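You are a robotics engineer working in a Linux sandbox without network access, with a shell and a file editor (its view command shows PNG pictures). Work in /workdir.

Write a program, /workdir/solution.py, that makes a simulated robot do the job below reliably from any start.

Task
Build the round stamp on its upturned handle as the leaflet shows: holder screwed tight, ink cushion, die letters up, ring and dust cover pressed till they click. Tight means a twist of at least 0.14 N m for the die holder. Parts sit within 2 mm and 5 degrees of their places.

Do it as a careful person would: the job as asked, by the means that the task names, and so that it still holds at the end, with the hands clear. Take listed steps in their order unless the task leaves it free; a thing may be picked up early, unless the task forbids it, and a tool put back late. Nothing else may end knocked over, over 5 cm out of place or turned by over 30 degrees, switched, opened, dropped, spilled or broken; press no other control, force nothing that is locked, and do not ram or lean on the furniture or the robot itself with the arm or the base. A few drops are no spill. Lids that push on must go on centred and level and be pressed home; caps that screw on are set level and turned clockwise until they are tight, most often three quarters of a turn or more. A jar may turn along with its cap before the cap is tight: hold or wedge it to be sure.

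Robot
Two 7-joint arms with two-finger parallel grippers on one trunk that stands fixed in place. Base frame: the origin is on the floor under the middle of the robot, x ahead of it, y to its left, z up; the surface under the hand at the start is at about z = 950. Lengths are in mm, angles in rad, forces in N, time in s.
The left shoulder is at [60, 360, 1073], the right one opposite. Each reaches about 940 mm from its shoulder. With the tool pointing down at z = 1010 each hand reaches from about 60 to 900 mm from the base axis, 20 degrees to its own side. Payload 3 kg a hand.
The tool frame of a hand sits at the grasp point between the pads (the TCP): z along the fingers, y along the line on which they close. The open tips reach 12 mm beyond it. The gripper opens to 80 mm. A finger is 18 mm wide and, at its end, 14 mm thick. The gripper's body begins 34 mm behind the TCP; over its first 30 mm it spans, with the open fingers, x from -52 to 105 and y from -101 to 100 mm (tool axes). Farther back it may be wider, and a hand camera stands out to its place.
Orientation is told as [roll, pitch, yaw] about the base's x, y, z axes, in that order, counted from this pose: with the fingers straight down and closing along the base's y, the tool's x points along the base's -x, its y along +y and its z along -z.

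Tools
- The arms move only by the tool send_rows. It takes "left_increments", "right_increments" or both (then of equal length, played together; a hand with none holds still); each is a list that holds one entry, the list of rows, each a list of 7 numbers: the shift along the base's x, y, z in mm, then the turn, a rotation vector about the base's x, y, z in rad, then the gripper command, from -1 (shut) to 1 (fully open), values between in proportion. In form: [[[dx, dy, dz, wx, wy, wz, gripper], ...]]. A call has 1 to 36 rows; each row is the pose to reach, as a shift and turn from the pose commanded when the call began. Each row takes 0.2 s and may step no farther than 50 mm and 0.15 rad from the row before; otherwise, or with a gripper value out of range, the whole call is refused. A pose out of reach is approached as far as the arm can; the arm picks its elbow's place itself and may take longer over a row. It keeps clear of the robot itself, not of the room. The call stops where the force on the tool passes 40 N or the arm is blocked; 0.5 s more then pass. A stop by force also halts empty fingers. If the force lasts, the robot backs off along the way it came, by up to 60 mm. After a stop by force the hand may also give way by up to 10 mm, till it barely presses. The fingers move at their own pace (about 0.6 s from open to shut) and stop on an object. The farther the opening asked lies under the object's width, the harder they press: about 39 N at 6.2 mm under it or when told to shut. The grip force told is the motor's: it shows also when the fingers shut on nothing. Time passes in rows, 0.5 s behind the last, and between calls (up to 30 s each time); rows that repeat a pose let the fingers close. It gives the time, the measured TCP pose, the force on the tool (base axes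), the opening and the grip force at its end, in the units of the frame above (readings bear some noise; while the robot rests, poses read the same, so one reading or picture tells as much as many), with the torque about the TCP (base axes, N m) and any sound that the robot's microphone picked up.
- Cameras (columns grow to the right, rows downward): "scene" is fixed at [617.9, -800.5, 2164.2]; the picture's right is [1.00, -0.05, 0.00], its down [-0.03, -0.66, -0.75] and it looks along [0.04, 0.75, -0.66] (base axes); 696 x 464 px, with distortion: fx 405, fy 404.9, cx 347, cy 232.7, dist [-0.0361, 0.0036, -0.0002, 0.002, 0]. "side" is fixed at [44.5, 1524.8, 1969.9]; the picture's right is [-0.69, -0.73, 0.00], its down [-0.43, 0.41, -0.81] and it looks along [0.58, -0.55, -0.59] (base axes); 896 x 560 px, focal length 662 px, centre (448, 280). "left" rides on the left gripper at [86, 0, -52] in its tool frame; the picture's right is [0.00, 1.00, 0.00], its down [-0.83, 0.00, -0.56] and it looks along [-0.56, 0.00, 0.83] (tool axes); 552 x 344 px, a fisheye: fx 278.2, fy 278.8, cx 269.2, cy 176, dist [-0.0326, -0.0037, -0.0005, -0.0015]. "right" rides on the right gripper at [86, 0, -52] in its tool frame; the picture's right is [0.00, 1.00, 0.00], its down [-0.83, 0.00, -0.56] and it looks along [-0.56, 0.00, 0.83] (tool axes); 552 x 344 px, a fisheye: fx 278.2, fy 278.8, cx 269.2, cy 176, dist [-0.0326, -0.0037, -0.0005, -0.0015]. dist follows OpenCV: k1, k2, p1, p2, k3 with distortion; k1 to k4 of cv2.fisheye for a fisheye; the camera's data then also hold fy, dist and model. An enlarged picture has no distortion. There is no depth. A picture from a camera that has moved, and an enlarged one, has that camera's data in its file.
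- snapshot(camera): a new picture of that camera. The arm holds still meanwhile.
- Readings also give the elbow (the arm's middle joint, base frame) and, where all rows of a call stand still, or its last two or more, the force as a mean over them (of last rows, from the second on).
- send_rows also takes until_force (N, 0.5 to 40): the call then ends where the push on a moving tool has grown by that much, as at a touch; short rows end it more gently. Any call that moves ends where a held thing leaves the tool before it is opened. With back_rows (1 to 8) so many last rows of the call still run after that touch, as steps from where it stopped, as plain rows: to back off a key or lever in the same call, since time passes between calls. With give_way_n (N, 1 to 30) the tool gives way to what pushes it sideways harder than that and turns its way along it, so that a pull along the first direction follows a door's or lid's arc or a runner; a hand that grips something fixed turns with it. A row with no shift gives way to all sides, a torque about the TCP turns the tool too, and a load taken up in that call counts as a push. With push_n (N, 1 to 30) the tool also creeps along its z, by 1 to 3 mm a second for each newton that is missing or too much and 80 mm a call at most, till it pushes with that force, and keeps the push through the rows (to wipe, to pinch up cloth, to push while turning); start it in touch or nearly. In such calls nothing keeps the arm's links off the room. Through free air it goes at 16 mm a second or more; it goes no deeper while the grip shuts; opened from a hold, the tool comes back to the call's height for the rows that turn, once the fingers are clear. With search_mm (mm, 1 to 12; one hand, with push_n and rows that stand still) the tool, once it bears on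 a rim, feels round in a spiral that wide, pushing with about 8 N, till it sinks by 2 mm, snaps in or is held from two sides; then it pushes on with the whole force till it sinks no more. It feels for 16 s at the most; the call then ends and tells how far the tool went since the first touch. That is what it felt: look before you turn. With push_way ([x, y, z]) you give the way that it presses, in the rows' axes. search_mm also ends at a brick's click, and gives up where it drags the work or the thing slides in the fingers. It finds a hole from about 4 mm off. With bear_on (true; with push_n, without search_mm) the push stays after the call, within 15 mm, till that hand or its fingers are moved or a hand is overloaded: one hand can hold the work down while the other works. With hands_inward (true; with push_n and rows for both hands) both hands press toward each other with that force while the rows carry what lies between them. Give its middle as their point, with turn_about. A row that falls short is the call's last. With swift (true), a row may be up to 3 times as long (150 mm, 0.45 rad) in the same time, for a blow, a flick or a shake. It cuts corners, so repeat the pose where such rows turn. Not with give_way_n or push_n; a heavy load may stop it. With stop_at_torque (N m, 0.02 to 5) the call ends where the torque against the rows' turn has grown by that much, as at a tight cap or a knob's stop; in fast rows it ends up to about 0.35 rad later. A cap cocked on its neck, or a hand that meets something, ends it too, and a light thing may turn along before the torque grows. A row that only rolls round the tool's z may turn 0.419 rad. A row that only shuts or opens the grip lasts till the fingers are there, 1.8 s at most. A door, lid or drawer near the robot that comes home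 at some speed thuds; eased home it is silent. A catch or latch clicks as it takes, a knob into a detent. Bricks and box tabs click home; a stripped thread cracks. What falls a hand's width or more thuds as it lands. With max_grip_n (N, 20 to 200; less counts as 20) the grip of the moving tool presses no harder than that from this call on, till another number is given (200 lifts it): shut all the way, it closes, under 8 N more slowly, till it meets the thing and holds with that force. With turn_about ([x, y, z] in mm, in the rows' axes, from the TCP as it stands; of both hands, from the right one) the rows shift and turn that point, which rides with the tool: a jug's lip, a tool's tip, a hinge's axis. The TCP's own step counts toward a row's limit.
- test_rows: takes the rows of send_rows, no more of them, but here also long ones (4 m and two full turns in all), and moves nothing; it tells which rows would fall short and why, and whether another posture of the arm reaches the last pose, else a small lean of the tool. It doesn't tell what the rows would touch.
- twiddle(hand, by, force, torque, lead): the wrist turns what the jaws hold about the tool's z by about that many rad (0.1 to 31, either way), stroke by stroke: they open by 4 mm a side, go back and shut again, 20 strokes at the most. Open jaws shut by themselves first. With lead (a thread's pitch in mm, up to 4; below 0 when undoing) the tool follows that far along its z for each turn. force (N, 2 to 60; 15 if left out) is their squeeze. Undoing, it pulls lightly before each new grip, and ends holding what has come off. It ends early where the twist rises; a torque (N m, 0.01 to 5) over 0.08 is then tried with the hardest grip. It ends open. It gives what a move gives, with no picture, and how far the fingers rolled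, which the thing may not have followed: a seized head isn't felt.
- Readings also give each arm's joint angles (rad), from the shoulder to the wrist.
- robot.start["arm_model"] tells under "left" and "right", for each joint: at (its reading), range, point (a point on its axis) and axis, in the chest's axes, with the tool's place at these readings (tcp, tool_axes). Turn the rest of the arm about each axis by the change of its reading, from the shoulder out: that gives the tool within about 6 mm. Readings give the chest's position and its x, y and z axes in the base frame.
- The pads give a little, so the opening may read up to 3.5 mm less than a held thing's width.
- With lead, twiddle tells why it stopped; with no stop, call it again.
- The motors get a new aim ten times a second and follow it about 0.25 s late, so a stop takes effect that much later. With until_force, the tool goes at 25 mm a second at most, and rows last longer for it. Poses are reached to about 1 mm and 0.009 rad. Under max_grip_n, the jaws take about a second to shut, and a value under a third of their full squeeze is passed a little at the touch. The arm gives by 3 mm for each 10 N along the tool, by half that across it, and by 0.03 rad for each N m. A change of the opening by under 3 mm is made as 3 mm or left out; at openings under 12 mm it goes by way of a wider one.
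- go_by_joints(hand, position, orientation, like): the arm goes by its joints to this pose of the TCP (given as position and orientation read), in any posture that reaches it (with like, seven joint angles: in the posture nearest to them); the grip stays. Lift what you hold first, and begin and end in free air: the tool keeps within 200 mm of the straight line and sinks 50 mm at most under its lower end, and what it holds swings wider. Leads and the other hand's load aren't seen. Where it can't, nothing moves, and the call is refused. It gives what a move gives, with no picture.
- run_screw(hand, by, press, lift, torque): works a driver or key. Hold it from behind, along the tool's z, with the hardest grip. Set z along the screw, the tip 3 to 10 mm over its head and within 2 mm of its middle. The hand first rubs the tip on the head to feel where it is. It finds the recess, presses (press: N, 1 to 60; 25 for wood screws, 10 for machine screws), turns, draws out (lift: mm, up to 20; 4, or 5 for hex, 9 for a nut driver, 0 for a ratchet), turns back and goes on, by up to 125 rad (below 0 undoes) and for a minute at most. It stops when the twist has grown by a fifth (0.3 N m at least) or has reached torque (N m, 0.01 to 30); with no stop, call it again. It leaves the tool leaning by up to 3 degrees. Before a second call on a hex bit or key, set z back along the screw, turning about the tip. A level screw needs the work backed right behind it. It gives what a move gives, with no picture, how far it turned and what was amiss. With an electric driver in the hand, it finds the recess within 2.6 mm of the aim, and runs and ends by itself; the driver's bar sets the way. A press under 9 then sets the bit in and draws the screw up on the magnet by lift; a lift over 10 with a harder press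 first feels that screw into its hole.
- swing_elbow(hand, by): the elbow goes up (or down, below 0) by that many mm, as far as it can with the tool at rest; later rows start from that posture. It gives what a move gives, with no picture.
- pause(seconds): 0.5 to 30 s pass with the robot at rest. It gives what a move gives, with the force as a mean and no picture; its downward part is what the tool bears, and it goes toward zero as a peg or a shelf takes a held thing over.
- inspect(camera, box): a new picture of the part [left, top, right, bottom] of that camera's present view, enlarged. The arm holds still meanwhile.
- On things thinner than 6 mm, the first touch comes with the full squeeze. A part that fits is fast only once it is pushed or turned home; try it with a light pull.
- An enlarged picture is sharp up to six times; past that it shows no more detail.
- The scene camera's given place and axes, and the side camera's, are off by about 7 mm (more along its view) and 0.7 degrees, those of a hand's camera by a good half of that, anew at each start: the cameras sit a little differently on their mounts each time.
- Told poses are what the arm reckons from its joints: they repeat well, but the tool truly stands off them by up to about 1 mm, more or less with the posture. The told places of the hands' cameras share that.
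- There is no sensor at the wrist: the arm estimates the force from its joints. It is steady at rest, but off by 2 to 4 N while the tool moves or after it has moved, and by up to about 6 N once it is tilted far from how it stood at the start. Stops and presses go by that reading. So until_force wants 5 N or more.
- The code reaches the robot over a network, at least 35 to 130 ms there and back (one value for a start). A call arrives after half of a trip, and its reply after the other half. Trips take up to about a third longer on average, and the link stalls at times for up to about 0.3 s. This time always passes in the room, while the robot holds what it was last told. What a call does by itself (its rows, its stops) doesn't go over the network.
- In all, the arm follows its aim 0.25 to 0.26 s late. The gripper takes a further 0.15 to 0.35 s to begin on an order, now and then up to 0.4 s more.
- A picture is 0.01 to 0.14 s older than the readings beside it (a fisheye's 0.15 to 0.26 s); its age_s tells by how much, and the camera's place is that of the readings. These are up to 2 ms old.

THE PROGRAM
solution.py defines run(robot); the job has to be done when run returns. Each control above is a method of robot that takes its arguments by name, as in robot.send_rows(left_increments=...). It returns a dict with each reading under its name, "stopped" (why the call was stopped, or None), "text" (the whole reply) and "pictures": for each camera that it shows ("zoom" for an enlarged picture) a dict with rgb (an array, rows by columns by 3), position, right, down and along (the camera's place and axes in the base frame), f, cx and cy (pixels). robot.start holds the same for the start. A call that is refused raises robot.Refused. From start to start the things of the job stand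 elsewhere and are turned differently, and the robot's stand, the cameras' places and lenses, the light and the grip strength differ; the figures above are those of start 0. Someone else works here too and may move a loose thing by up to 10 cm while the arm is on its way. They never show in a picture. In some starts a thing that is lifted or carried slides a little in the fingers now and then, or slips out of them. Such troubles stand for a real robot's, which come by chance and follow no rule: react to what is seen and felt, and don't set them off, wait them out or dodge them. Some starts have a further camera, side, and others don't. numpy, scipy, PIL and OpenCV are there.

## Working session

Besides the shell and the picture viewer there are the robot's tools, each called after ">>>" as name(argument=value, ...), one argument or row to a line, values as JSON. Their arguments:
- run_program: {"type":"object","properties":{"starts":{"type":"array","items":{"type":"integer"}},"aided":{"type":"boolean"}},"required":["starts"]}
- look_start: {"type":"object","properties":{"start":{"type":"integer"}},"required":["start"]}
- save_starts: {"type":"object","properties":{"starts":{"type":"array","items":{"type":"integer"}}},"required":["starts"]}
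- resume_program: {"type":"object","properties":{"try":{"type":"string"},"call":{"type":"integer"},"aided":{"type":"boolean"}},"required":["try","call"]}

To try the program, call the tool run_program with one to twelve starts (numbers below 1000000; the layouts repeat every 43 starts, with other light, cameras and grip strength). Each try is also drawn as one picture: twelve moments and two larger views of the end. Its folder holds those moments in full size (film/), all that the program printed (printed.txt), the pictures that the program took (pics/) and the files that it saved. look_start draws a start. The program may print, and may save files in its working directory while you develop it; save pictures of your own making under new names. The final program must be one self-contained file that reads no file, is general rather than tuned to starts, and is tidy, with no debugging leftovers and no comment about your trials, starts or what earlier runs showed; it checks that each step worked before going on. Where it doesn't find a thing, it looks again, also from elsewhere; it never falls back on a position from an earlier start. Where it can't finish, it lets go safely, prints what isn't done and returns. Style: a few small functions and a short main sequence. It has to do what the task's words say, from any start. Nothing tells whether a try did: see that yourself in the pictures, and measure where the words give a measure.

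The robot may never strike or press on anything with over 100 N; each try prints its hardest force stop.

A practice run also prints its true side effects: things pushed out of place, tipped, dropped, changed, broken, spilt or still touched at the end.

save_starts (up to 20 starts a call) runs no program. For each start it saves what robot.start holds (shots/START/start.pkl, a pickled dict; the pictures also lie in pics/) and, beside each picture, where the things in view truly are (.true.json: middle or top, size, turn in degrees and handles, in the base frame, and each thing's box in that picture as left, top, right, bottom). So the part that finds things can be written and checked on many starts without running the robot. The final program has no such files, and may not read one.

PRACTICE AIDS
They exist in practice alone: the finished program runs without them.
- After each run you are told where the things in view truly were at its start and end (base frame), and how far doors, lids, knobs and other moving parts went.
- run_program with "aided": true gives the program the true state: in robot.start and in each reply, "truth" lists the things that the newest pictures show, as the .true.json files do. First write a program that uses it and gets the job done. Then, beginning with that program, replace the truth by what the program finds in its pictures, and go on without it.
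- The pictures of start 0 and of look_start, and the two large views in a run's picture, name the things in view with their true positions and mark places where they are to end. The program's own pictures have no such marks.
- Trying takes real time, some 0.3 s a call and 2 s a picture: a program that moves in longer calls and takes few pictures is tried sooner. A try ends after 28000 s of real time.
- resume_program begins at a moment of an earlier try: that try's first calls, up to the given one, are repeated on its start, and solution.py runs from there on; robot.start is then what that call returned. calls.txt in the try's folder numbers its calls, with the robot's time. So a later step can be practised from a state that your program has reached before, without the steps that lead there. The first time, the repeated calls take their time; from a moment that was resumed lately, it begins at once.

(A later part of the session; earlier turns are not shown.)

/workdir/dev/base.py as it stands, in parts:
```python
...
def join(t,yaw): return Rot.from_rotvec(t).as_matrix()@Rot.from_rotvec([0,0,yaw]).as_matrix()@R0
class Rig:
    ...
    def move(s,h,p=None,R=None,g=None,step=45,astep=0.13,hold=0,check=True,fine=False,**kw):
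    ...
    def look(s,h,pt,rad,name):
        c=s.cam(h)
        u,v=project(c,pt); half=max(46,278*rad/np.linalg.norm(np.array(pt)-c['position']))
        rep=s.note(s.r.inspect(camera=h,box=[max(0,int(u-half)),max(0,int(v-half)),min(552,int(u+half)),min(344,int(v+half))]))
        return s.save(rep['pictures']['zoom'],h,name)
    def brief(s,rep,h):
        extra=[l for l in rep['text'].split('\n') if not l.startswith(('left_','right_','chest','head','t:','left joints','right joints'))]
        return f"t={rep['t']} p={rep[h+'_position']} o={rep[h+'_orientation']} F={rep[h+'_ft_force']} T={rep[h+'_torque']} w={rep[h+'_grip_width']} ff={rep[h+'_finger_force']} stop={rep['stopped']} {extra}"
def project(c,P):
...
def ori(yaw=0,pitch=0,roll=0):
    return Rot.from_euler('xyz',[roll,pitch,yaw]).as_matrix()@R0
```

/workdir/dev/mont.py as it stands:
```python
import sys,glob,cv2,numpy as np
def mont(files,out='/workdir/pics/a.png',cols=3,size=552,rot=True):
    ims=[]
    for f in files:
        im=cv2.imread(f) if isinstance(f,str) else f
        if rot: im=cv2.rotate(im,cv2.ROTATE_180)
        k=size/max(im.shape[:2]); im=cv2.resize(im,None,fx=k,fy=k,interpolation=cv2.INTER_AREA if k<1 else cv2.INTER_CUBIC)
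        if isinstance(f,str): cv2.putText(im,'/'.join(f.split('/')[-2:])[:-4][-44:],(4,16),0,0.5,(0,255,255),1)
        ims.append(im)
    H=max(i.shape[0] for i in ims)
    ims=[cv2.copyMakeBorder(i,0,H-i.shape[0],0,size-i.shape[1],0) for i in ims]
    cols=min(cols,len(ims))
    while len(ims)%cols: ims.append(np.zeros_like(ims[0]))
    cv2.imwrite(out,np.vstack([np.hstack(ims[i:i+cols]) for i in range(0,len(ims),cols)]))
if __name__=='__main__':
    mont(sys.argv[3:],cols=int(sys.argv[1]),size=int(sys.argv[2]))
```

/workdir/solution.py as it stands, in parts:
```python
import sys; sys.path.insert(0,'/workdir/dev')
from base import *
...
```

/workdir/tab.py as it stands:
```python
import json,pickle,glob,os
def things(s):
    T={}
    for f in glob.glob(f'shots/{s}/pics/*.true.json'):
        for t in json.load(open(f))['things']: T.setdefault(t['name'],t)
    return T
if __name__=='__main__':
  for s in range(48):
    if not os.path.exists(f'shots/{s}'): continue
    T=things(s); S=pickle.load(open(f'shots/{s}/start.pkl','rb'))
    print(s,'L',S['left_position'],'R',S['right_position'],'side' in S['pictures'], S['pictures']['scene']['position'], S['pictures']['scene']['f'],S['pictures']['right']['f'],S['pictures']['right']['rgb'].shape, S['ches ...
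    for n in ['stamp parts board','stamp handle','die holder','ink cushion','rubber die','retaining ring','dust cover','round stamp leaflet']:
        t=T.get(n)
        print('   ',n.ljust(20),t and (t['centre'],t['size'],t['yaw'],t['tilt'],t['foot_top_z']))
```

>>> run_program(
  starts=[8],
  aided=true,
)

```text
start 8: the program ran to its end; ended at 50 s after 62 calls; force stops 0; side effects: none; picture: runs/021_start8/film.png
truly, at the start (base frame, mm): stamp handle middle [629.0, 213.0, 982.0], turned -94.0 degrees; ink cushion middle [581.0, -2.0, 973.0], turned -95.0 degrees; rubber die middle [574.0, -81.0, 974.0], turned -95.0 degrees; die holder middle [592.0, 131.0, 968.0], turned -148.0 degrees; retaining ring middle [677.0, 106.0, 966.0], turned 109.0 degrees; dust cover middle [653.0, -116.0, 968.0], turned -146.0 degrees; ink pad middle [470.0, -130.0, 957.0], turned -90.0 degrees; round stamp leaflet middle [680.0, 507.0, 1083.0], turned -81.0 degrees; copia fiel stamp middle [458.0, 0.0, 980.0], turned -90.0 degrees; invoice book middle [478.0, 300.0, 954.0], turned -90.0 degrees; stamp parts board middle [621.0, -5.0, 960.0], turned -95.0 degrees; tape dispenser roll middle [790.0, -224.0, 1022.0], turned to 0.0 degrees (shut 0.0, open 360.0); tape dispenser middle [745.0, -221.0, 989.0], turned -94.0 degrees; order book middle [478.0, 500.0, 954.0], turned -90.0 degrees; red jar lid middle [916.0, 284.0, 1124.0], turned -90.0 degrees; pagado stamp middle [458.0, 100.0, 980.0], turned -90.0 degrees
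truly, at the end (base frame, mm): stamp handle middle [629.0, 213.0, 982.0], turned -94.0 degrees; ink cushion middle [581.0, -2.0, 973.0], turned -95.0 degrees; rubber die middle [574.0, -81.0, 974.0], turned -95.0 degrees; die holder middle [592.0, 131.0, 968.0], turned -148.0 degrees; retaining ring middle [677.0, 106.0, 966.0], turned 109.0 degrees; dust cover middle [653.0, -116.0, 968.0], turned -146.0 degrees; stamp parts board middle [621.0, -5.0, 960.0], turned -95.0 degrees; ink pad middle [470.0, -130.0, 957.0], turned -90.0 degrees; copia fiel stamp middle [458.0, 0.0, 980.0], turned -90.0 degrees; pagado stamp middle [458.0, 100.0, 980.0], turned -90.0 degrees; tape dispenser middle [745.0, -221.0, 989.0], turned -94.0 degrees; tape dispenser roll middle [790.0, -224.0, 1022.0], turned to 0.0 degrees (shut 0.0, open 360.0); pink counter display middle [904.0, -211.0, 1092.0], turned -90.0 degrees; ballpoint pen middle [929.0, -71.0, 1042.0], turned -172.0 degrees; eraser middle [907.0, -148.0, 963.0], turned -90.0 degrees; ballpoint pen middle [931.0, -56.0, 1045.0], turned 155.0 degrees
truly, parts that move: tape dispenser roll turns from 0 (shut) to 360 (open) degrees: 0 at the start, 0 to 0 on the way, 0 at the end
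cam [0.  1.5 0.1] shift mm [-1.46 -0.03] pred [-1.53 -0.11] [0.0, 0.0, 0.001]
(0, -0.3, 0)   cmd [0.  0.6] tool [0.9 0.7 0.1] cam [0.5 0.9 0.2] shift mm [-0.71 -0.64] pred [-0.9  -0.54] [0.0, 0.0, 0.001]
(0, -0.3, 0)   cmd [0.  0.3] tool [ 0.4  0.  -0.1] cam [-0.2  0.3  0. ] shift mm [-0.04 -0.03] pred [-0.33  0.09] [0.0, 0.0, 0.001]
(0, -0.3, 0)   cmd [ 0.00000000e+00 -1.11022302e-16] tool [ 0.4  0.  -0.1] cam [-0.2  0.3  0. ] shift mm [-0.04 -0.  ] pred [-0.33  0.09] [0.0, 0.0, 0.001]
(0.3, 0, 0)    cmd [ 3.00000000e-01 -1.11022302e-16] tool [ 0.4  0.  -0.1] cam [-0.2  0.3  0. ] shift mm [-0.05  0.02] pred [-0.34  0.09] [0.0, 0.0, 0.001]
(0.3, 0, 0)    cmd [ 6.00000000e-01 -1.11022302e-16] tool [1.5 0.2 0. ] cam [1.3 0.2 0.1] shift mm [ 0.04 -1.25] pred [-0.22 -1.22] [0.0, 0.0, 0.001]
(0.3, 0, 0)    cmd [ 9.00000000e-01 -1.11022302e-16] tool [1.5 0.2 0. ] cam [1.3 0.2 0.1] shift mm [ 0.02 -1.25] pred [-0.22 -1.22] [0.0, 0.0, 0.001]
(0.3, 0, 0)    cmd [ 1.20000000e+00 -1.11022302e-16] tool [1.5 0.2 0. ] cam [1.3 0.2 0.1] shift mm [ 0.02 -1.26] pred [-0.22 -1.22] [0.0, 0.0, 0.001]
(0, 2, 0)      cmd [1.2 2. ] tool [1.7 2.  0.2] cam [1.5 2.1 0.3] shift mm [-2.1  -1.38] pred [-2.12 -1.47] [0.0, 0.0, 0.001]
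(0, -2, 0)     cmd [1.2 0. ] tool [1.6 0.  0.3] cam [1.4 0.2 0.3] shift mm [ 0.06 -1.37] pred [-0.22 -1.43] [0.0, 0.0, 0.001]
(2, 0, 0)      cmd [3.2 0. ] tool [3.6 0.1 0.2] cam [3.5 0.3 0.1] shift mm [-0.05 -3.1 ] pred [-0.31 -3.11] [0.0, 0.0, 0.001]
(-2, 0, 0)     cmd [1.2 0. ] tool [1.5 0.2 0.3] cam [1.1 0.2 0.3] shift mm [-0.02 -1.24] pred [-0.23 -1.17] [0.0, 0.0, 0.001]
z              cmd [1.2 0. ] tool [1.5 0.4 0.1] cam [1.1 0.7 0.2] shift mm [-0.43 -1.09] pred [-0.71 -1.09] [0.0, 0.0, 0.001]
z              cmd [1.2 0. ] tool [ 1.5  0.  -0.2] cam [1.  0.1 0. ] shift mm [ 0.16 -1.05] pred [-0.11 -0.91] [0.0, 0.0, 0.001]
y              cmd [1.2 0. ] tool [ 1.6 -0.1  0.1] cam [1.3 0.  0.2] shift mm [ 0.1  -1.32] pred [-0.03 -1.25] [0.0, 0.0, 0.001]
x              cmd [1.2 0. ] tool [ 2.  -0.2  0. ] cam [1.5 0.  0.3] shift mm [ 0.43 -1.17] pred [ 0.01 -1.49] [0.0, 0.0, 0.0]
x              cmd [1.2 0. ] tool [ 1.7 -0.5  0.1] cam [ 1.2 -0.2  0.3] shift mm [ 0.63 -1.31] pred [ 0.19 -1.22] [0.0, 0.0, 0.0]
w              cmd [1.2 0. ] tool [ 1.3 -0.2  0.2] cam [0.9 0.2 0.4] shift mm [ 0.04 -1.14] pred [-0.21 -1.04] [0.0, 0.0, 0.0]
w              cmd [1.2 0. ] tool [ 1.3 -0.1  0.4] cam [0.9 0.4 0.5] shift mm [-0.01 -1.2 ] pred [-0.3  -1.13] [0.0, 0.0, -0.002]
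```

```bash
cd /workdir && head -9 runs/021_start8/printed.txt
```

```text
(0, 0, 0)      cmd [0. 0.] tool [0. 0. 0.] cam [0. 0. 0.] shift mm [ 0. -0.] pred [0. 0.] [0.0, 0.0, 0.001]
(0, 0.3, 0)    cmd [0.  0.3] tool [0. 0. 0.] cam [0. 0. 0.] shift mm [0.01 0.01] pred [0. 0.] [0.0, 0.0, 0.001]
(0, 0.3, 0)    cmd [0.  0.6] tool [0. 0. 0.] cam [0. 0. 0.] shift mm [0.01 0.01] pred [0. 0.] [0.0, 0.0, 0.001]
(0, 0.3, 0)    cmd [0.  0.9] tool [ 1.   0.7 -0.1] cam [0.6 0.8 0. ] shift mm [-0.7  -0.61] pred [-0.82 -0.52] [0.0, 0.0, 0.001]
(0, 0.3, 0)    cmd [0.  1.2] tool [0.3 1.4 0. ] cam [0.  1.5 0.1] shift mm [-1.45 -0.06] pred [-1.52 -0.11] [0.0, 0.0, 0.001]
(0, 0.3, 0)    cmd [0.  1.5] tool [0.4 1.4 0. ] cam [0.  1.5 0.1] shift mm [-1.45 -0.02] pred [-1.53 -0.11] [0.0, 0.0, 0.001]
(0, -0.3, 0)   cmd [0.  1.2] tool [0.4 1.4 0. ] cam [0.  1.6 0.1] shift mm [-1.46 -0.04] pred [-1.63 -0.11] [0.0, 0.0, 0.001]
(0, -0.3, 0)   cmd [0.  0.9] tool [0.4 1.4 0. ] cam [0.  1.5 0.1] shift mm [-1.46 -0.03] pred [-1.53 -0.11] [0.0, 0.0, 0.001]
(0, -0.3, 0)   cmd [0.  0.6] tool [0.9 0.7 0.1] cam [0.5 0.9 0.2] shift mm [-0.71 -0.64] pred [-0.9  -0.54] [0.0, 0.0, 0.001]
```

```bash
mkdir -p /workdir/src && cd /workdir && cat > src/a_head.py <<'EOF'
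"""Builds the round stamp on its upturned handle. Lengths are in mm, angles in rad, forces in N."""
from dataclasses import dataclass

import cv2
import numpy as np
from numpy.lib.stride_tricks import sliding_window_view
from scipy import ndimage
from scipy.spatial import cKDTree
from scipy.spatial.transform import Rotation

X, Y, UP = np.eye(3)
FINGERS_DOWN = np.diag([-1.0, 1.0, -1.0])
TIP = 12.8  # how far the finger tips reach beyond the TCP


class Stuck(Exception):
    """A step that could not be done."""


# ---------------------------------------------------------------- geometry

def length(v):
    return np.linalg.norm(v, axis=-1)


def unit(v):
    return v / np.maximum(length(v), 1e-9)[..., None]


def turn(vector):
    return Rotation.from_rotvec(vector).as_matrix()


def angle(a, b):
    return np.arctan2(length(np.cross(a, b)), np.dot(a, b))


def swing(a, b):
    """The shortest turn that takes direction a to direction b, as a rotation vector."""
    axis = np.cross(a, b)
    return angle(a, b) * (unit(axis) if length(axis) > 1e-6 else X)


def bearing(azimuth):
    return np.array([np.cos(azimuth), np.sin(azimuth), 0.0])


@dataclass
class Pose:
    """A point and three axes (the columns). A part's point is the middle of its foot, its z points to its top."""
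    at: np.ndarray
    axes: np.ndarray

    @staticmethod
    def standing(at, up=UP):
        return Pose(np.array(at, float), turn(swing(UP, up)))

    @property
    def z(self):
        return self.axes[:, 2]

    def __call__(self, points):
        return self.at + np.asarray(points) @ self.axes.T

    def __mul__(self, other):
        return Pose(self(other.at), self.axes @ other.axes)

    def __add__(self, shift):
        return Pose(self.at + shift, self.axes)

    def inverse(self):
        return Pose(-self.at @ self.axes, self.axes.T)
EOF
cat > src/b_parts.py <<'EOF'


# ---------------------------------------------------------------- the parts

class Part:
    """A turned part. Its profile runs (radius, height, sharp corner) from the middle of the foot round to the top."""

    def __init__(self, name, colour, grip_height, profile):
        self.name, self.colour, self.grip_height = name, np.array(colour, float), grip_height
        self.corners, self.sharp = np.array(profile, float)[:, :2], np.array(profile)[:, 2] > 0
        self.radius, self.height = self.corners.max(0)
        sides = np.roll(self.corners, -1, 0) - self.corners
        self.normals = unit(sides[:, ::-1] * [1, -1])
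        solid = np.zeros((700, 300), np.uint8)
        cv2.fillPoly(solid, [np.int32(self.corners * 10 + [0, 10])], 1)
        self.solid = cv2.erode(solid, np.ones((5, 5))) > 0
        self.rims = np.array([(k, a) for k, (r, _) in enumerate(self.corners)
                              for a in np.linspace(0, 2 * np.pi, int(r * 2.5), endpoint=False)])
        self.walls = np.array([(k, *(self.corners[k] + side * t)) for k, side in enumerate(sides)
                               for n in [int(length(side) / 2)] for t in (np.arange(n) + 0.5) / max(n, 1)])

    def facing(self, side, points, eye):
        radial = unit(points * [1, 1, 0])
        normal = radial * self.normals[side, :1] + UP * self.normals[side, 1:]
        return (normal * (eye - points)).sum(1) > 0

    def in_sight(self, points, eye):
        march = points[:, None] + unit(eye - points)[:, None] * np.arange(0.8, 66, 1.3)[:, None]
        r, z = np.hypot(march[..., 0], march[..., 1]), march[..., 2]
        return ~self.solid[np.clip(z * 10 + 10, 0, 699).astype(int), np.minimum(r * 10, 299).astype(int)].any(1)

    def outline(self, eye):
        """Points, directions and weights of the edges seen from the eye, all in the part's own frame."""
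        k, around = self.rims[:, 0].astype(int), self.rims[:, 1]
        rim = cylindrical(*self.corners[k].T, around)
        before, after = self.facing(k - 1, rim, eye), self.facing(k, rim, eye)
        weights = np.where(before != after, 1.0, 0.5 * (before & self.sharp[k]))
        k, r, z = np.tile(self.walls, (2, 1)).T
        out, up = self.normals[k.astype(int)].T
        grazing = (out * r - up * (eye[2] - z)) / (out * np.hypot(*eye[:2]) + 1e-9)
        flank = np.arctan2(eye[1], eye[0]) + np.arccos(np.clip(grazing, -1, 1)) * np.repeat([1, -1], len(self.walls))
        points = np.vstack([rim, cylindrical(r, z, flank)])
        directions = np.vstack([cylindrical(1, 0 * around, around + np.pi / 2), cylindrical(-up, out, flank)])
        weights = np.r_[weights, abs(grazing) < 0.97]
        keep = np.flatnonzero(weights)
        keep = keep[self.in_sight(points[keep], eye)]
        return points[keep], directions[keep], weights[keep]

    def faces(self, eye):
        """Points spread over the faces seen from the eye."""
        k, r, z = np.tile(self.walls, (5, 1)).T
        points = cylindrical(r, z, 2.4 * np.arange(len(k)))
        points = points[self.facing(k.astype(int), points, eye) & (r > 6)]
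        return points[self.in_sight(points, eye)]

    def foot_lift(self, up):
        """How high the foot's middle lies over the lowest point when the axis points along up."""
        return -(self.corners @ [-np.hypot(*up[:2]), up[2]]).min()


def cylindrical(r, z, around):
    return np.stack([r * np.cos(around), r * np.sin(around), z], -1)


HANDLE = Part('handle', (120, 58, 34), 50, [
    (0, 0, 0), (21, 0, 0), (23, 3, 0), (23, 17, 0), (19, 23, 0), (12.3, 30, 0), (11, 36, 0), (11.3, 43, 0),
    (14.5, 51, 0), (14.5, 54, 1), (4, 54, 1), (4, 63, 0), (3.2, 64, 1), (0, 64, 0)])
HOLDER = Part('die holder', (28, 26, 26), 19, [
    (4.2, 0, 1), (20, 0, 0), (27, 2, 1), (27, 12.4, 1), (21.8, 12.4, 1), (21.8, 23.9, 0), (21.2, 24.5, 1),
    (20.2, 24.5, 1), (19.6, 23.9, 0), (19.6, 13, 1), (0, 13, 0), (0, 11, 0), (4.2, 11, 0)])
CUSHION = Part('ink cushion', (66, 36, 110), 8, [
    (0, 0, 0), (18.5, 0, 1), (19, 0.5, 0), (19, 6.5, 0), (18.5, 7, 1), (0, 7, 0)])
DIE = Part('rubber die', (165, 58, 40), 7, [
    (0, 0, 0), (18.5, 0, 1), (19, 0.5, 0), (19, 4.2, 1), (17.1, 4.2, 1), (17.1, 8.2, 1), (0, 8.2, 0)])
RING = Part('retaining ring', (34, 62, 125), 10, [
    (22.5, 0, 1), (27, 0, 1), (27, 4.1, 1), (24.5, 4.1, 1), (24.5, 14.2, 0), (23.7, 15, 1), (17.5, 15, 1),
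    (17.5, 12.6, 1), (22.5, 12.6, 0)])
COVER = Part('dust cover', (150, 150, 150), 12, [
    (25, 0, 1), (27, 0, 1), (27, 16.5, 0), (25.8, 17.7, 1), (0, 17.7, 0), (0, 16, 0), (25, 16, 0)])
PARTS = (HANDLE, HOLDER, CUSHION, DIE, RING, COVER)
EOF
cat > src/c_vision.py <<'EOF'


# ---------------------------------------------------------------- finding parts in pictures

CAMERA = Pose(np.array([86.0, 0, -52]), np.array([[0, 1, 0], [-0.8275, 0, -0.5615], [-0.5615, 0, 0.8275]]).T)


class View:
    """An enlarged picture from a hand's camera, with the poses of that camera and of the tool."""

    def __init__(self, picture, tool, mount, opening):
        self.tool, self.camera, self.opening, self.eye = tool, tool * mount, opening, tool(mount.at)
        self.f, self.centre = picture['f'], np.array([picture['cx'], picture['cy']])
        self.lens = np.array([[self.f, 0, self.centre[0]], [0, self.f, self.centre[1]], [0, 0, 1]])
        self.log = np.log(picture['rgb'].astype(np.float32) + 20)
        self.size = np.array(self.log.shape[1::-1])

    def project(self, points):
        seen = (points - self.eye) @ self.camera.axes
        return self.centre + self.f * seen[..., :2] / np.maximum(seen[..., 2:], 1e-3)

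    def shows(self, points):
        """Which points lie in the picture and are not hidden by the hand."""
        pixels = self.project(points)
        shown = ((pixels > 2) & (pixels < self.size - 3)).all(-1)
        eye, points = self.tool.inverse()(self.eye), self.tool.inverse()(points)
        for x in (-10, 0, 10):
            share = (x - eye[0]) / (points[..., 0] - eye[0] - 1e-9)
            _, y, z = np.moveaxis(eye + share[..., None] * (points - eye), -1, 0)
            beside = abs(y) - self.opening / 2
            hand = (z < -28) | ((z < TIP + 1) & (beside > -1.5) & (beside < 16 - np.minimum(z, 0)))
            shown &= ~(hand & (share > 0) & (share < 1.03))
        return shown

    def sample(self, pixels):
        flat = pixels.reshape(len(pixels), -1, 2).astype(np.float32)
        values = cv2.remap(self.log, flat, None, cv2.INTER_LINEAR, borderMode=cv2.BORDER_REPLICATE)
        return values.reshape(*pixels.shape[:-1], 3)

    def edges_near(self, pixels, normals, reach, blur):
        """How far along each normal the best edge lies, in pixels, and how clear it is (0 to 1)."""
        steps = np.arange(-int(reach + 3 * blur), int(reach + 3 * blur) + 1)
        along = normals[:, ::-1] * [1, -1]
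        grid = (pixels[:, None, None] + normals[:, None, None] * steps[:, None, None]
                + along[:, None, None] * (np.arange(-2, 3) * blur)[:, None])
        slope = blur * length(ndimage.gaussian_filter1d(self.sample(grid).mean(2), blur, 1, order=1))
        left, middle, right = slope[:, :-2], slope[:, 1:-1], slope[:, 2:]
        offset = steps[1:-1] + 0.5 * (right - left) / np.maximum(2 * middle - left - right, 1e-6)
        clear = (middle >= left) * (middle > right) * middle ** 2 / (middle ** 2 + 0.03 ** 2)
        best = (clear * middle ** 0.3 * np.exp(-np.minimum(abs(offset) / reach, 9) ** 2)).argmax(1)[:, None]
        return np.take_along_axis(offset, best, 1)[:, 0], np.take_along_axis(clear, best, 1)[:, 0]


def refine(outline, pose, views, stiffness, reaches=(3, 2, 2, 1.2, 1.2, 0.8, 0.6, 0.5), masked=True):
    """Moves a pose till its outline lies on the pictures' edges. Gives the pose and the share of the outline found."""
    start = pose
    for reach in reaches:
        rows, errors, weights, found, total = [], [], [], 0, 1e-9
        for view in views:
            points, directions, weight = outline(pose.inverse()(view.eye))
            points, directions = pose(points), directions @ pose.axes.T
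            shown = view.shows(points) if masked else weight > 0
            if shown.sum() < 12:
                return pose, 0.0
            points, directions, weight = points[shown], directions[shown], weight[shown]
            across = unit(np.cross(points - view.eye, directions))
            pixels = view.project(points)
            normals = unit(view.project(points + 0.1 * directions) - pixels)[:, ::-1] * [1, -1]
            scale = ((view.project(points + across) - pixels) * normals).sum(1)
            per_mm = np.median(abs(scale))
            span = max(reach * per_mm, 1.2)
            offset, clear = view.edges_near(pixels, normals, span, max(0.9, 0.16 * per_mm))
            agree = clear * np.exp(-np.minimum(abs(offset) / span, 9) ** 2)
            rows.append(np.hstack([across, np.cross(points - pose.at, across)]))
            errors.append(offset / scale)
            weights.append(weight * agree * min(per_mm / 3, 1) ** 2)
            found, total = found + weight @ agree, total + weight.sum()
        rows, errors, weights = np.vstack(rows), np.concatenate(errors), np.concatenate(weights)
        errors = np.where(weights > 1e-6, errors, 0)
        drift = np.r_[pose.at - start.at, Rotation.from_matrix(pose.axes @ start.axes.T).as_rotvec()]
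        step = np.linalg.solve((rows.T * weights) @ rows + np.diag(stiffness),
                               (rows.T * weights) @ errors - stiffness * drift)
        pose = Pose(pose.at + step[:3], turn(step[3:]) @ pose.axes)
    return pose, found / total


LOOSE = np.array([1e-3, 1e-3, 1e-3, 1, 1, 1])
LEVEL = np.array([1e-3, 1e-3, 1e-3, 1e7, 1e7, 1])
STANDING = np.array([1e-3, 1e-3, 1e4, 1e7, 1e7, 1])
EOF
cat > dev/lib.py <<'EOF'
import sys,glob,pickle,os,time
sys.path.insert(0,'/workdir/dev'); sys.path.insert(0,'/workdir')
from mont import mont
from tab import things
exec(compile(''.join(open(f).read() for f in sorted(glob.glob('/workdir/src/*.py'))),'/tmp/all.py','exec'))
open('/tmp/all.py','w').write(''.join(open(f).read() for f in sorted(glob.glob('/workdir/src/*.py'))))
np.set_printoptions(precision=2,suppress=True,linewidth=200)
def load(f,mount=None):
    z=pickle.load(open(f,'rb')); p,R=z['pose']
    v=View(z,Pose(p,R),mount or CAMERA,z['last'][z['hand']+'_grip_width']); v.z=z; v.file=f
    return v
def draw(v,outline,pose,rad=38,size=552,masked=True,gamma=0.7,label='',centre=None):
    P,D,W=outline(pose.inverse()(v.eye)); P=pose(P); c=P.mean(0) if centre is None else centre
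    u=v.project(c); k=v.f*rad/((c-v.eye)@v.camera.z)/(size/2)
    M=np.array([[k,0,u[0]-k*size/2],[0,k,u[1]-k*size/2]])
    im=cv2.warpAffine(v.z['rgb'][...,::-1],M,(size,size),flags=cv2.INTER_CUBIC|cv2.WARP_INVERSE_MAP)
    im=((im/255.)**gamma*255).astype(np.uint8)
    sh=v.shows(P) if masked else W>0
    for q,w,s in zip((v.project(P)-M[:,2])/k,W,sh):
        cv2.circle(im,(int(q[0]*16),int(q[1]*16)),18,(0,0,255) if not s else (0,255,0) if w==1 else (0,255,255),-1,cv2.LINE_AA,4)
    im=cv2.rotate(im,cv2.ROTATE_180); cv2.putText(im,label,(3,14),0,0.45,(255,255,255),1); return im
EOF
cat > dev/pads1.py <<'EOF'
from lib import *
import base
# hand-picked pad corners in the opening-20 and opening-80 pictures
for f in ['runs/018_start0/007_pads.pkl','runs/018_start0/008_pads.pkl','runs/018_start0/009_pads.pkl']:
    v=load(f); im=((v.z['rgb'][...,::-1]/255.)**0.6*255).astype(np.uint8)
    u=v.project(v.tool([0,v.opening/2+5,3])); k=v.f/100*16/275
    M=np.array([[k,0,u[0]-k*275],[0,k,u[1]-k*275]]); print(f,v.opening,M.tolist())
    im=cv2.warpAffine(im,M,(550,550),flags=cv2.INTER_CUBIC|cv2.WARP_INVERSE_MAP)
    for a in range(0,550,50): cv2.line(im,(a,0),(a,8),(0,255,0)); cv2.line(im,(0,a),(8,a),(0,255,0))
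    globals().setdefault('o',[]).append(im)
mont(o,cols=3,size=550,rot=False)
EOF
cd /workdir && PYTHONPATH=dev python3 dev/pads1.py
```

```text
Traceback (most recent call last):
  File "/workdir/dev/pads1.py", line 1, in <module>
    from lib import *
  File "/workdir/dev/lib.py", line 3, in <module>
    from mont import mont
  File "/workdir/dev/mont.py", line 1, in <module>
    import sys,glob,cv2,numpy as np
ModuleNotFoundError: No module named 'cv2'
```

View /workdir/pics/a.png

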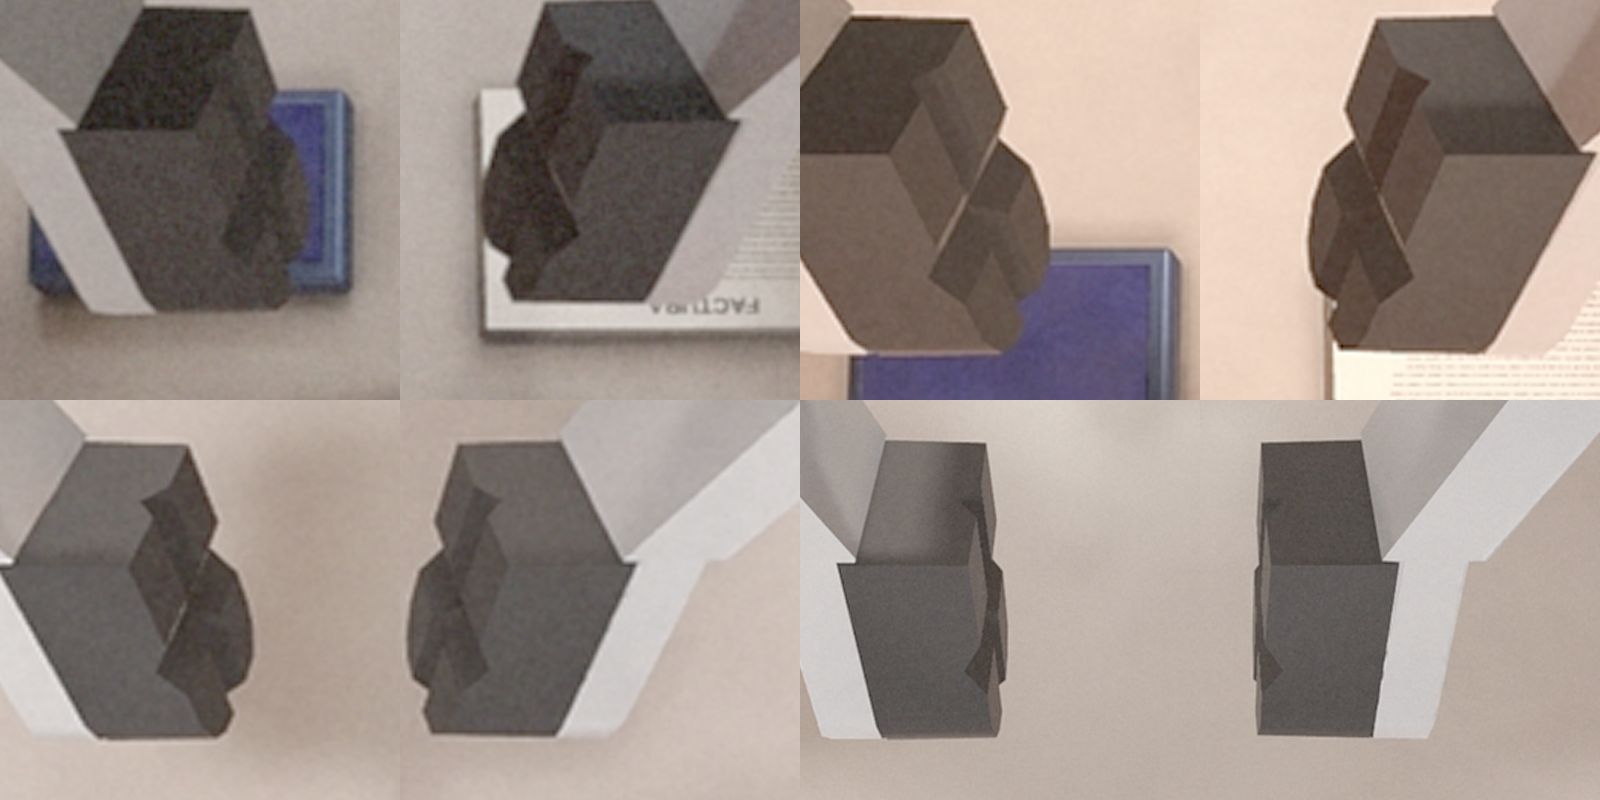

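```bash
cd /workdir && cat > solution.py <<'EOF'
import sys; sys.path.insert(0,'/workdir/dev')
from base import *
def run(robot):
    g=Rig(robot); h='right'
    T={k:np.array(v['centre']) for k,v in g.truth.items()}
    g.move('left',g.pose('left')[0]*[1,1,0]+[0,0,1290]); g.move('left',[300,400,1290],ori(0))
    g.move(h,[330,-100,1060],ori(0,0.3),hold=2)
    for op in (1,0.3,-0.5,1):
        g.move(h,g=op,hold=5)
        p,R=g.pose(h); g.look(h,p+R@[0,0,3],40*(op+1)/2+17,'pads')
    g.move(h,[400,-100,1150],ori(0))
    for n in ['rubber die','ink cushion','die holder','retaining ring','dust cover','stamp handle']:
        c=T[n]; up=25 if n=='stamp handle' else 0
        V=[(0,0,(0,0,70)),(0,0,(70,0,70)),(0,-0.35,(0,0,105)),(1.57,0,(0,0,75)),(1.57,0.3,(0,0,70)),(3.14,0,(0,0,75)),(3.14,0.3,(0,0,70)),(-1.2,0,(0,0,75))]
        if n=='stamp handle': V=[(1.57,0,(0,-20,80)),(1.57,-0.3,(0,-10,90)),(1.57,-0.5,(0,-10,90)),(0,0,(-10,-60,80)),(0,-0.3,(-10,-60,80)),(3.14,0,(0,-60,80))]
        if n in('retaining ring','dust cover'): V=[(0,0,(0,0,70)),(0,0,(50,0,70)),(0,-0.35,(0,0,105)),(1.57,0,(0,0,75)),(3.14,0,(0,0,75)),(3.14,0,(-60,0,75)),(3.14,-0.3,(0,0,95))]
        for yaw,pitch,off in V:
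            R=ori(yaw,pitch); p=c+off+[0,0,up]+(0 if not pitch else -R[:,2]*[70,70,0])
            g.move(h,g.pose(h)[0]*[1,1,0]+[0,0,1130]); g.move(h,[*p[:2],1130],R); g.move(h,p,R,hold=2); g.look(h,c,40,n)
EOF
```

```text
(no output)
```

>>> run_program(
  starts=[37],
  aided=true,
)

```text
start 37: the program crashed; ended at 172 s after 137 calls; force stops 0; side effects: none; picture: runs/022_start37/film.png
truly, at the start (base frame, mm): stamp handle middle [589.0, 132.0, 982.0], turned -75.0 degrees; ink cushion middle [585.0, -83.0, 973.0], turned -91.0 degrees; rubber die middle [584.0, -163.0, 974.0], turned -91.0 degrees; die holder middle [583.0, 17.0, 971.0], turned 80.0 degrees; retaining ring middle [665.0, -11.0, 966.0], turned -142.0 degrees; dust cover middle [692.0, -133.0, 968.0], turned 26.0 degrees; round stamp leaflet middle [670.0, 393.0, 1083.0], turned -93.0 degrees; invoice book middle [478.0, 200.0, 954.0], turned -90.0 degrees; copia fiel stamp middle [458.0, -100.0, 980.0], turned -90.0 degrees; ink pad middle [470.0, -230.0, 957.0], turned -90.0 degrees; pagado stamp middle [458.0, 0.0, 980.0], turned -90.0 degrees; red jar lid middle [915.0, 184.0, 1124.0], turned -90.0 degrees; order book middle [478.0, 400.0, 954.0], turned -90.0 degrees; highlighter middle [887.0, 174.0, 1051.0], turned 19.0 degrees; stamp parts board middle [625.0, -84.0, 960.0], turned -91.0 degrees; highlighter middle [895.0, 206.0, 1038.0], turned -48.0 degrees
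truly, at the end (base frame, mm): stamp handle middle [589.0, 132.0, 982.0], turned -75.0 degrees; ink cushion middle [585.0, -83.0, 973.0], turned -91.0 degrees; rubber die middle [584.0, -163.0, 974.0], turned -91.0 degrees; die holder middle [583.0, 17.0, 971.0], turned 80.0 degrees; retaining ring middle [665.0, -11.0, 966.0], turned -142.0 degrees; dust cover middle [692.0, -133.0, 968.0], turned 26.0 degrees; stamp parts board middle [625.0, -84.0, 960.0], turned -91.0 degrees; fineliner middle [906.0, 20.0, 1045.0], turned -90.0 degrees; fineliner middle [906.0, 36.0, 1045.0], turned -90.0 degrees; white pen box middle [900.0, 44.0, 1037.0], turned -90.0 degrees; fineliner middle [906.0, 52.0, 1045.0], turned -90.0 degrees; gel pen middle [916.0, -62.0, 1057.0], turned 173.0 degrees; fineliner middle [906.0, 68.0, 1045.0], turned -90.0 degrees; gel pen middle [922.0, -46.0, 1051.0], turned 145.0 degrees; fineliner middle [922.0, 20.0, 1045.0], turned -90.0 degrees; gel pen middle [918.0, -79.0, 1054.0], turned -159.0 degrees
truly, parts that move: tape dispenser roll turns from 0 (shut) to 360 (open) degrees: 0 at the start, 0 to 0 on the way, 0 at the end
Traceback (most recent call last):
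  File "solution.py", line 19, in run
    g.move(h,g.pose(h)[0]*[1,1,0]+[0,0,1130]); g.move(h,[*p[:2],1130],R); g.move(h,p,R,hold=2); g.look(h,c,40,n)
                                               ~~~~~~^^^^^^^^^^^^^^^^^^^
  File "/workdir/dev/base.py", line 38, in move
    if np.linalg.norm(q-p)>8 or Rot.from_matrix(Q@R.T).magnitude()>0.06: raise RuntimeError('short '+rep['text'])
                                                                         ^^^^^^^^^^^^^^^^^^^^^^^^^^^^^^^^^^^^^^^^
RuntimeError: short t: 172.3
left_position: [299.9, 400.2, 1289.8]
left_orientation: [-0.002, 0.0, 0.002]
left_ft_force: [-0.1, -1.1, -0.2]
left_torque: [0.3, -0.25, -0.13]
left_grip_width: 80.0
left_finger_force: 0.1
left_joint angles: [0.061, -0.927, -0.11, 2.262, -0.089, 1.803, -0.024]
left_elbow: [-142.9, 382.1, 1328.0]
right_position: [672.2, -10.9, 1129.8]
right_orientation: [0.0, -0.25, 3.134]
right_ft_force: [1.8, -0.3, 0.7]
right_torque: [-0.14, 0.14, 0.07]
right_grip_width: 80.0
right_finger_force: 0.1
right_joint angles: [0.237, 1.021, 0.949, 0.461, -0.635, 2.018, -2.461]
right_elbow: [331.2, -226.0, 1197.0]
right hand out of reach, approached as far as the arm can: row 3 (row 3: the arm is stretched; short by 14.0 mm and 0.052 rad)
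right joints allow a turn about the tool's z of: [4.538, -1.222]
chest position: [0.0, 0.0, 1073.0]
chest axes: [[1.0, 0.0001, 0.0], [-0.0001, 1.0, 0.0001], [0.0, -0.0001, 1.0]]
```

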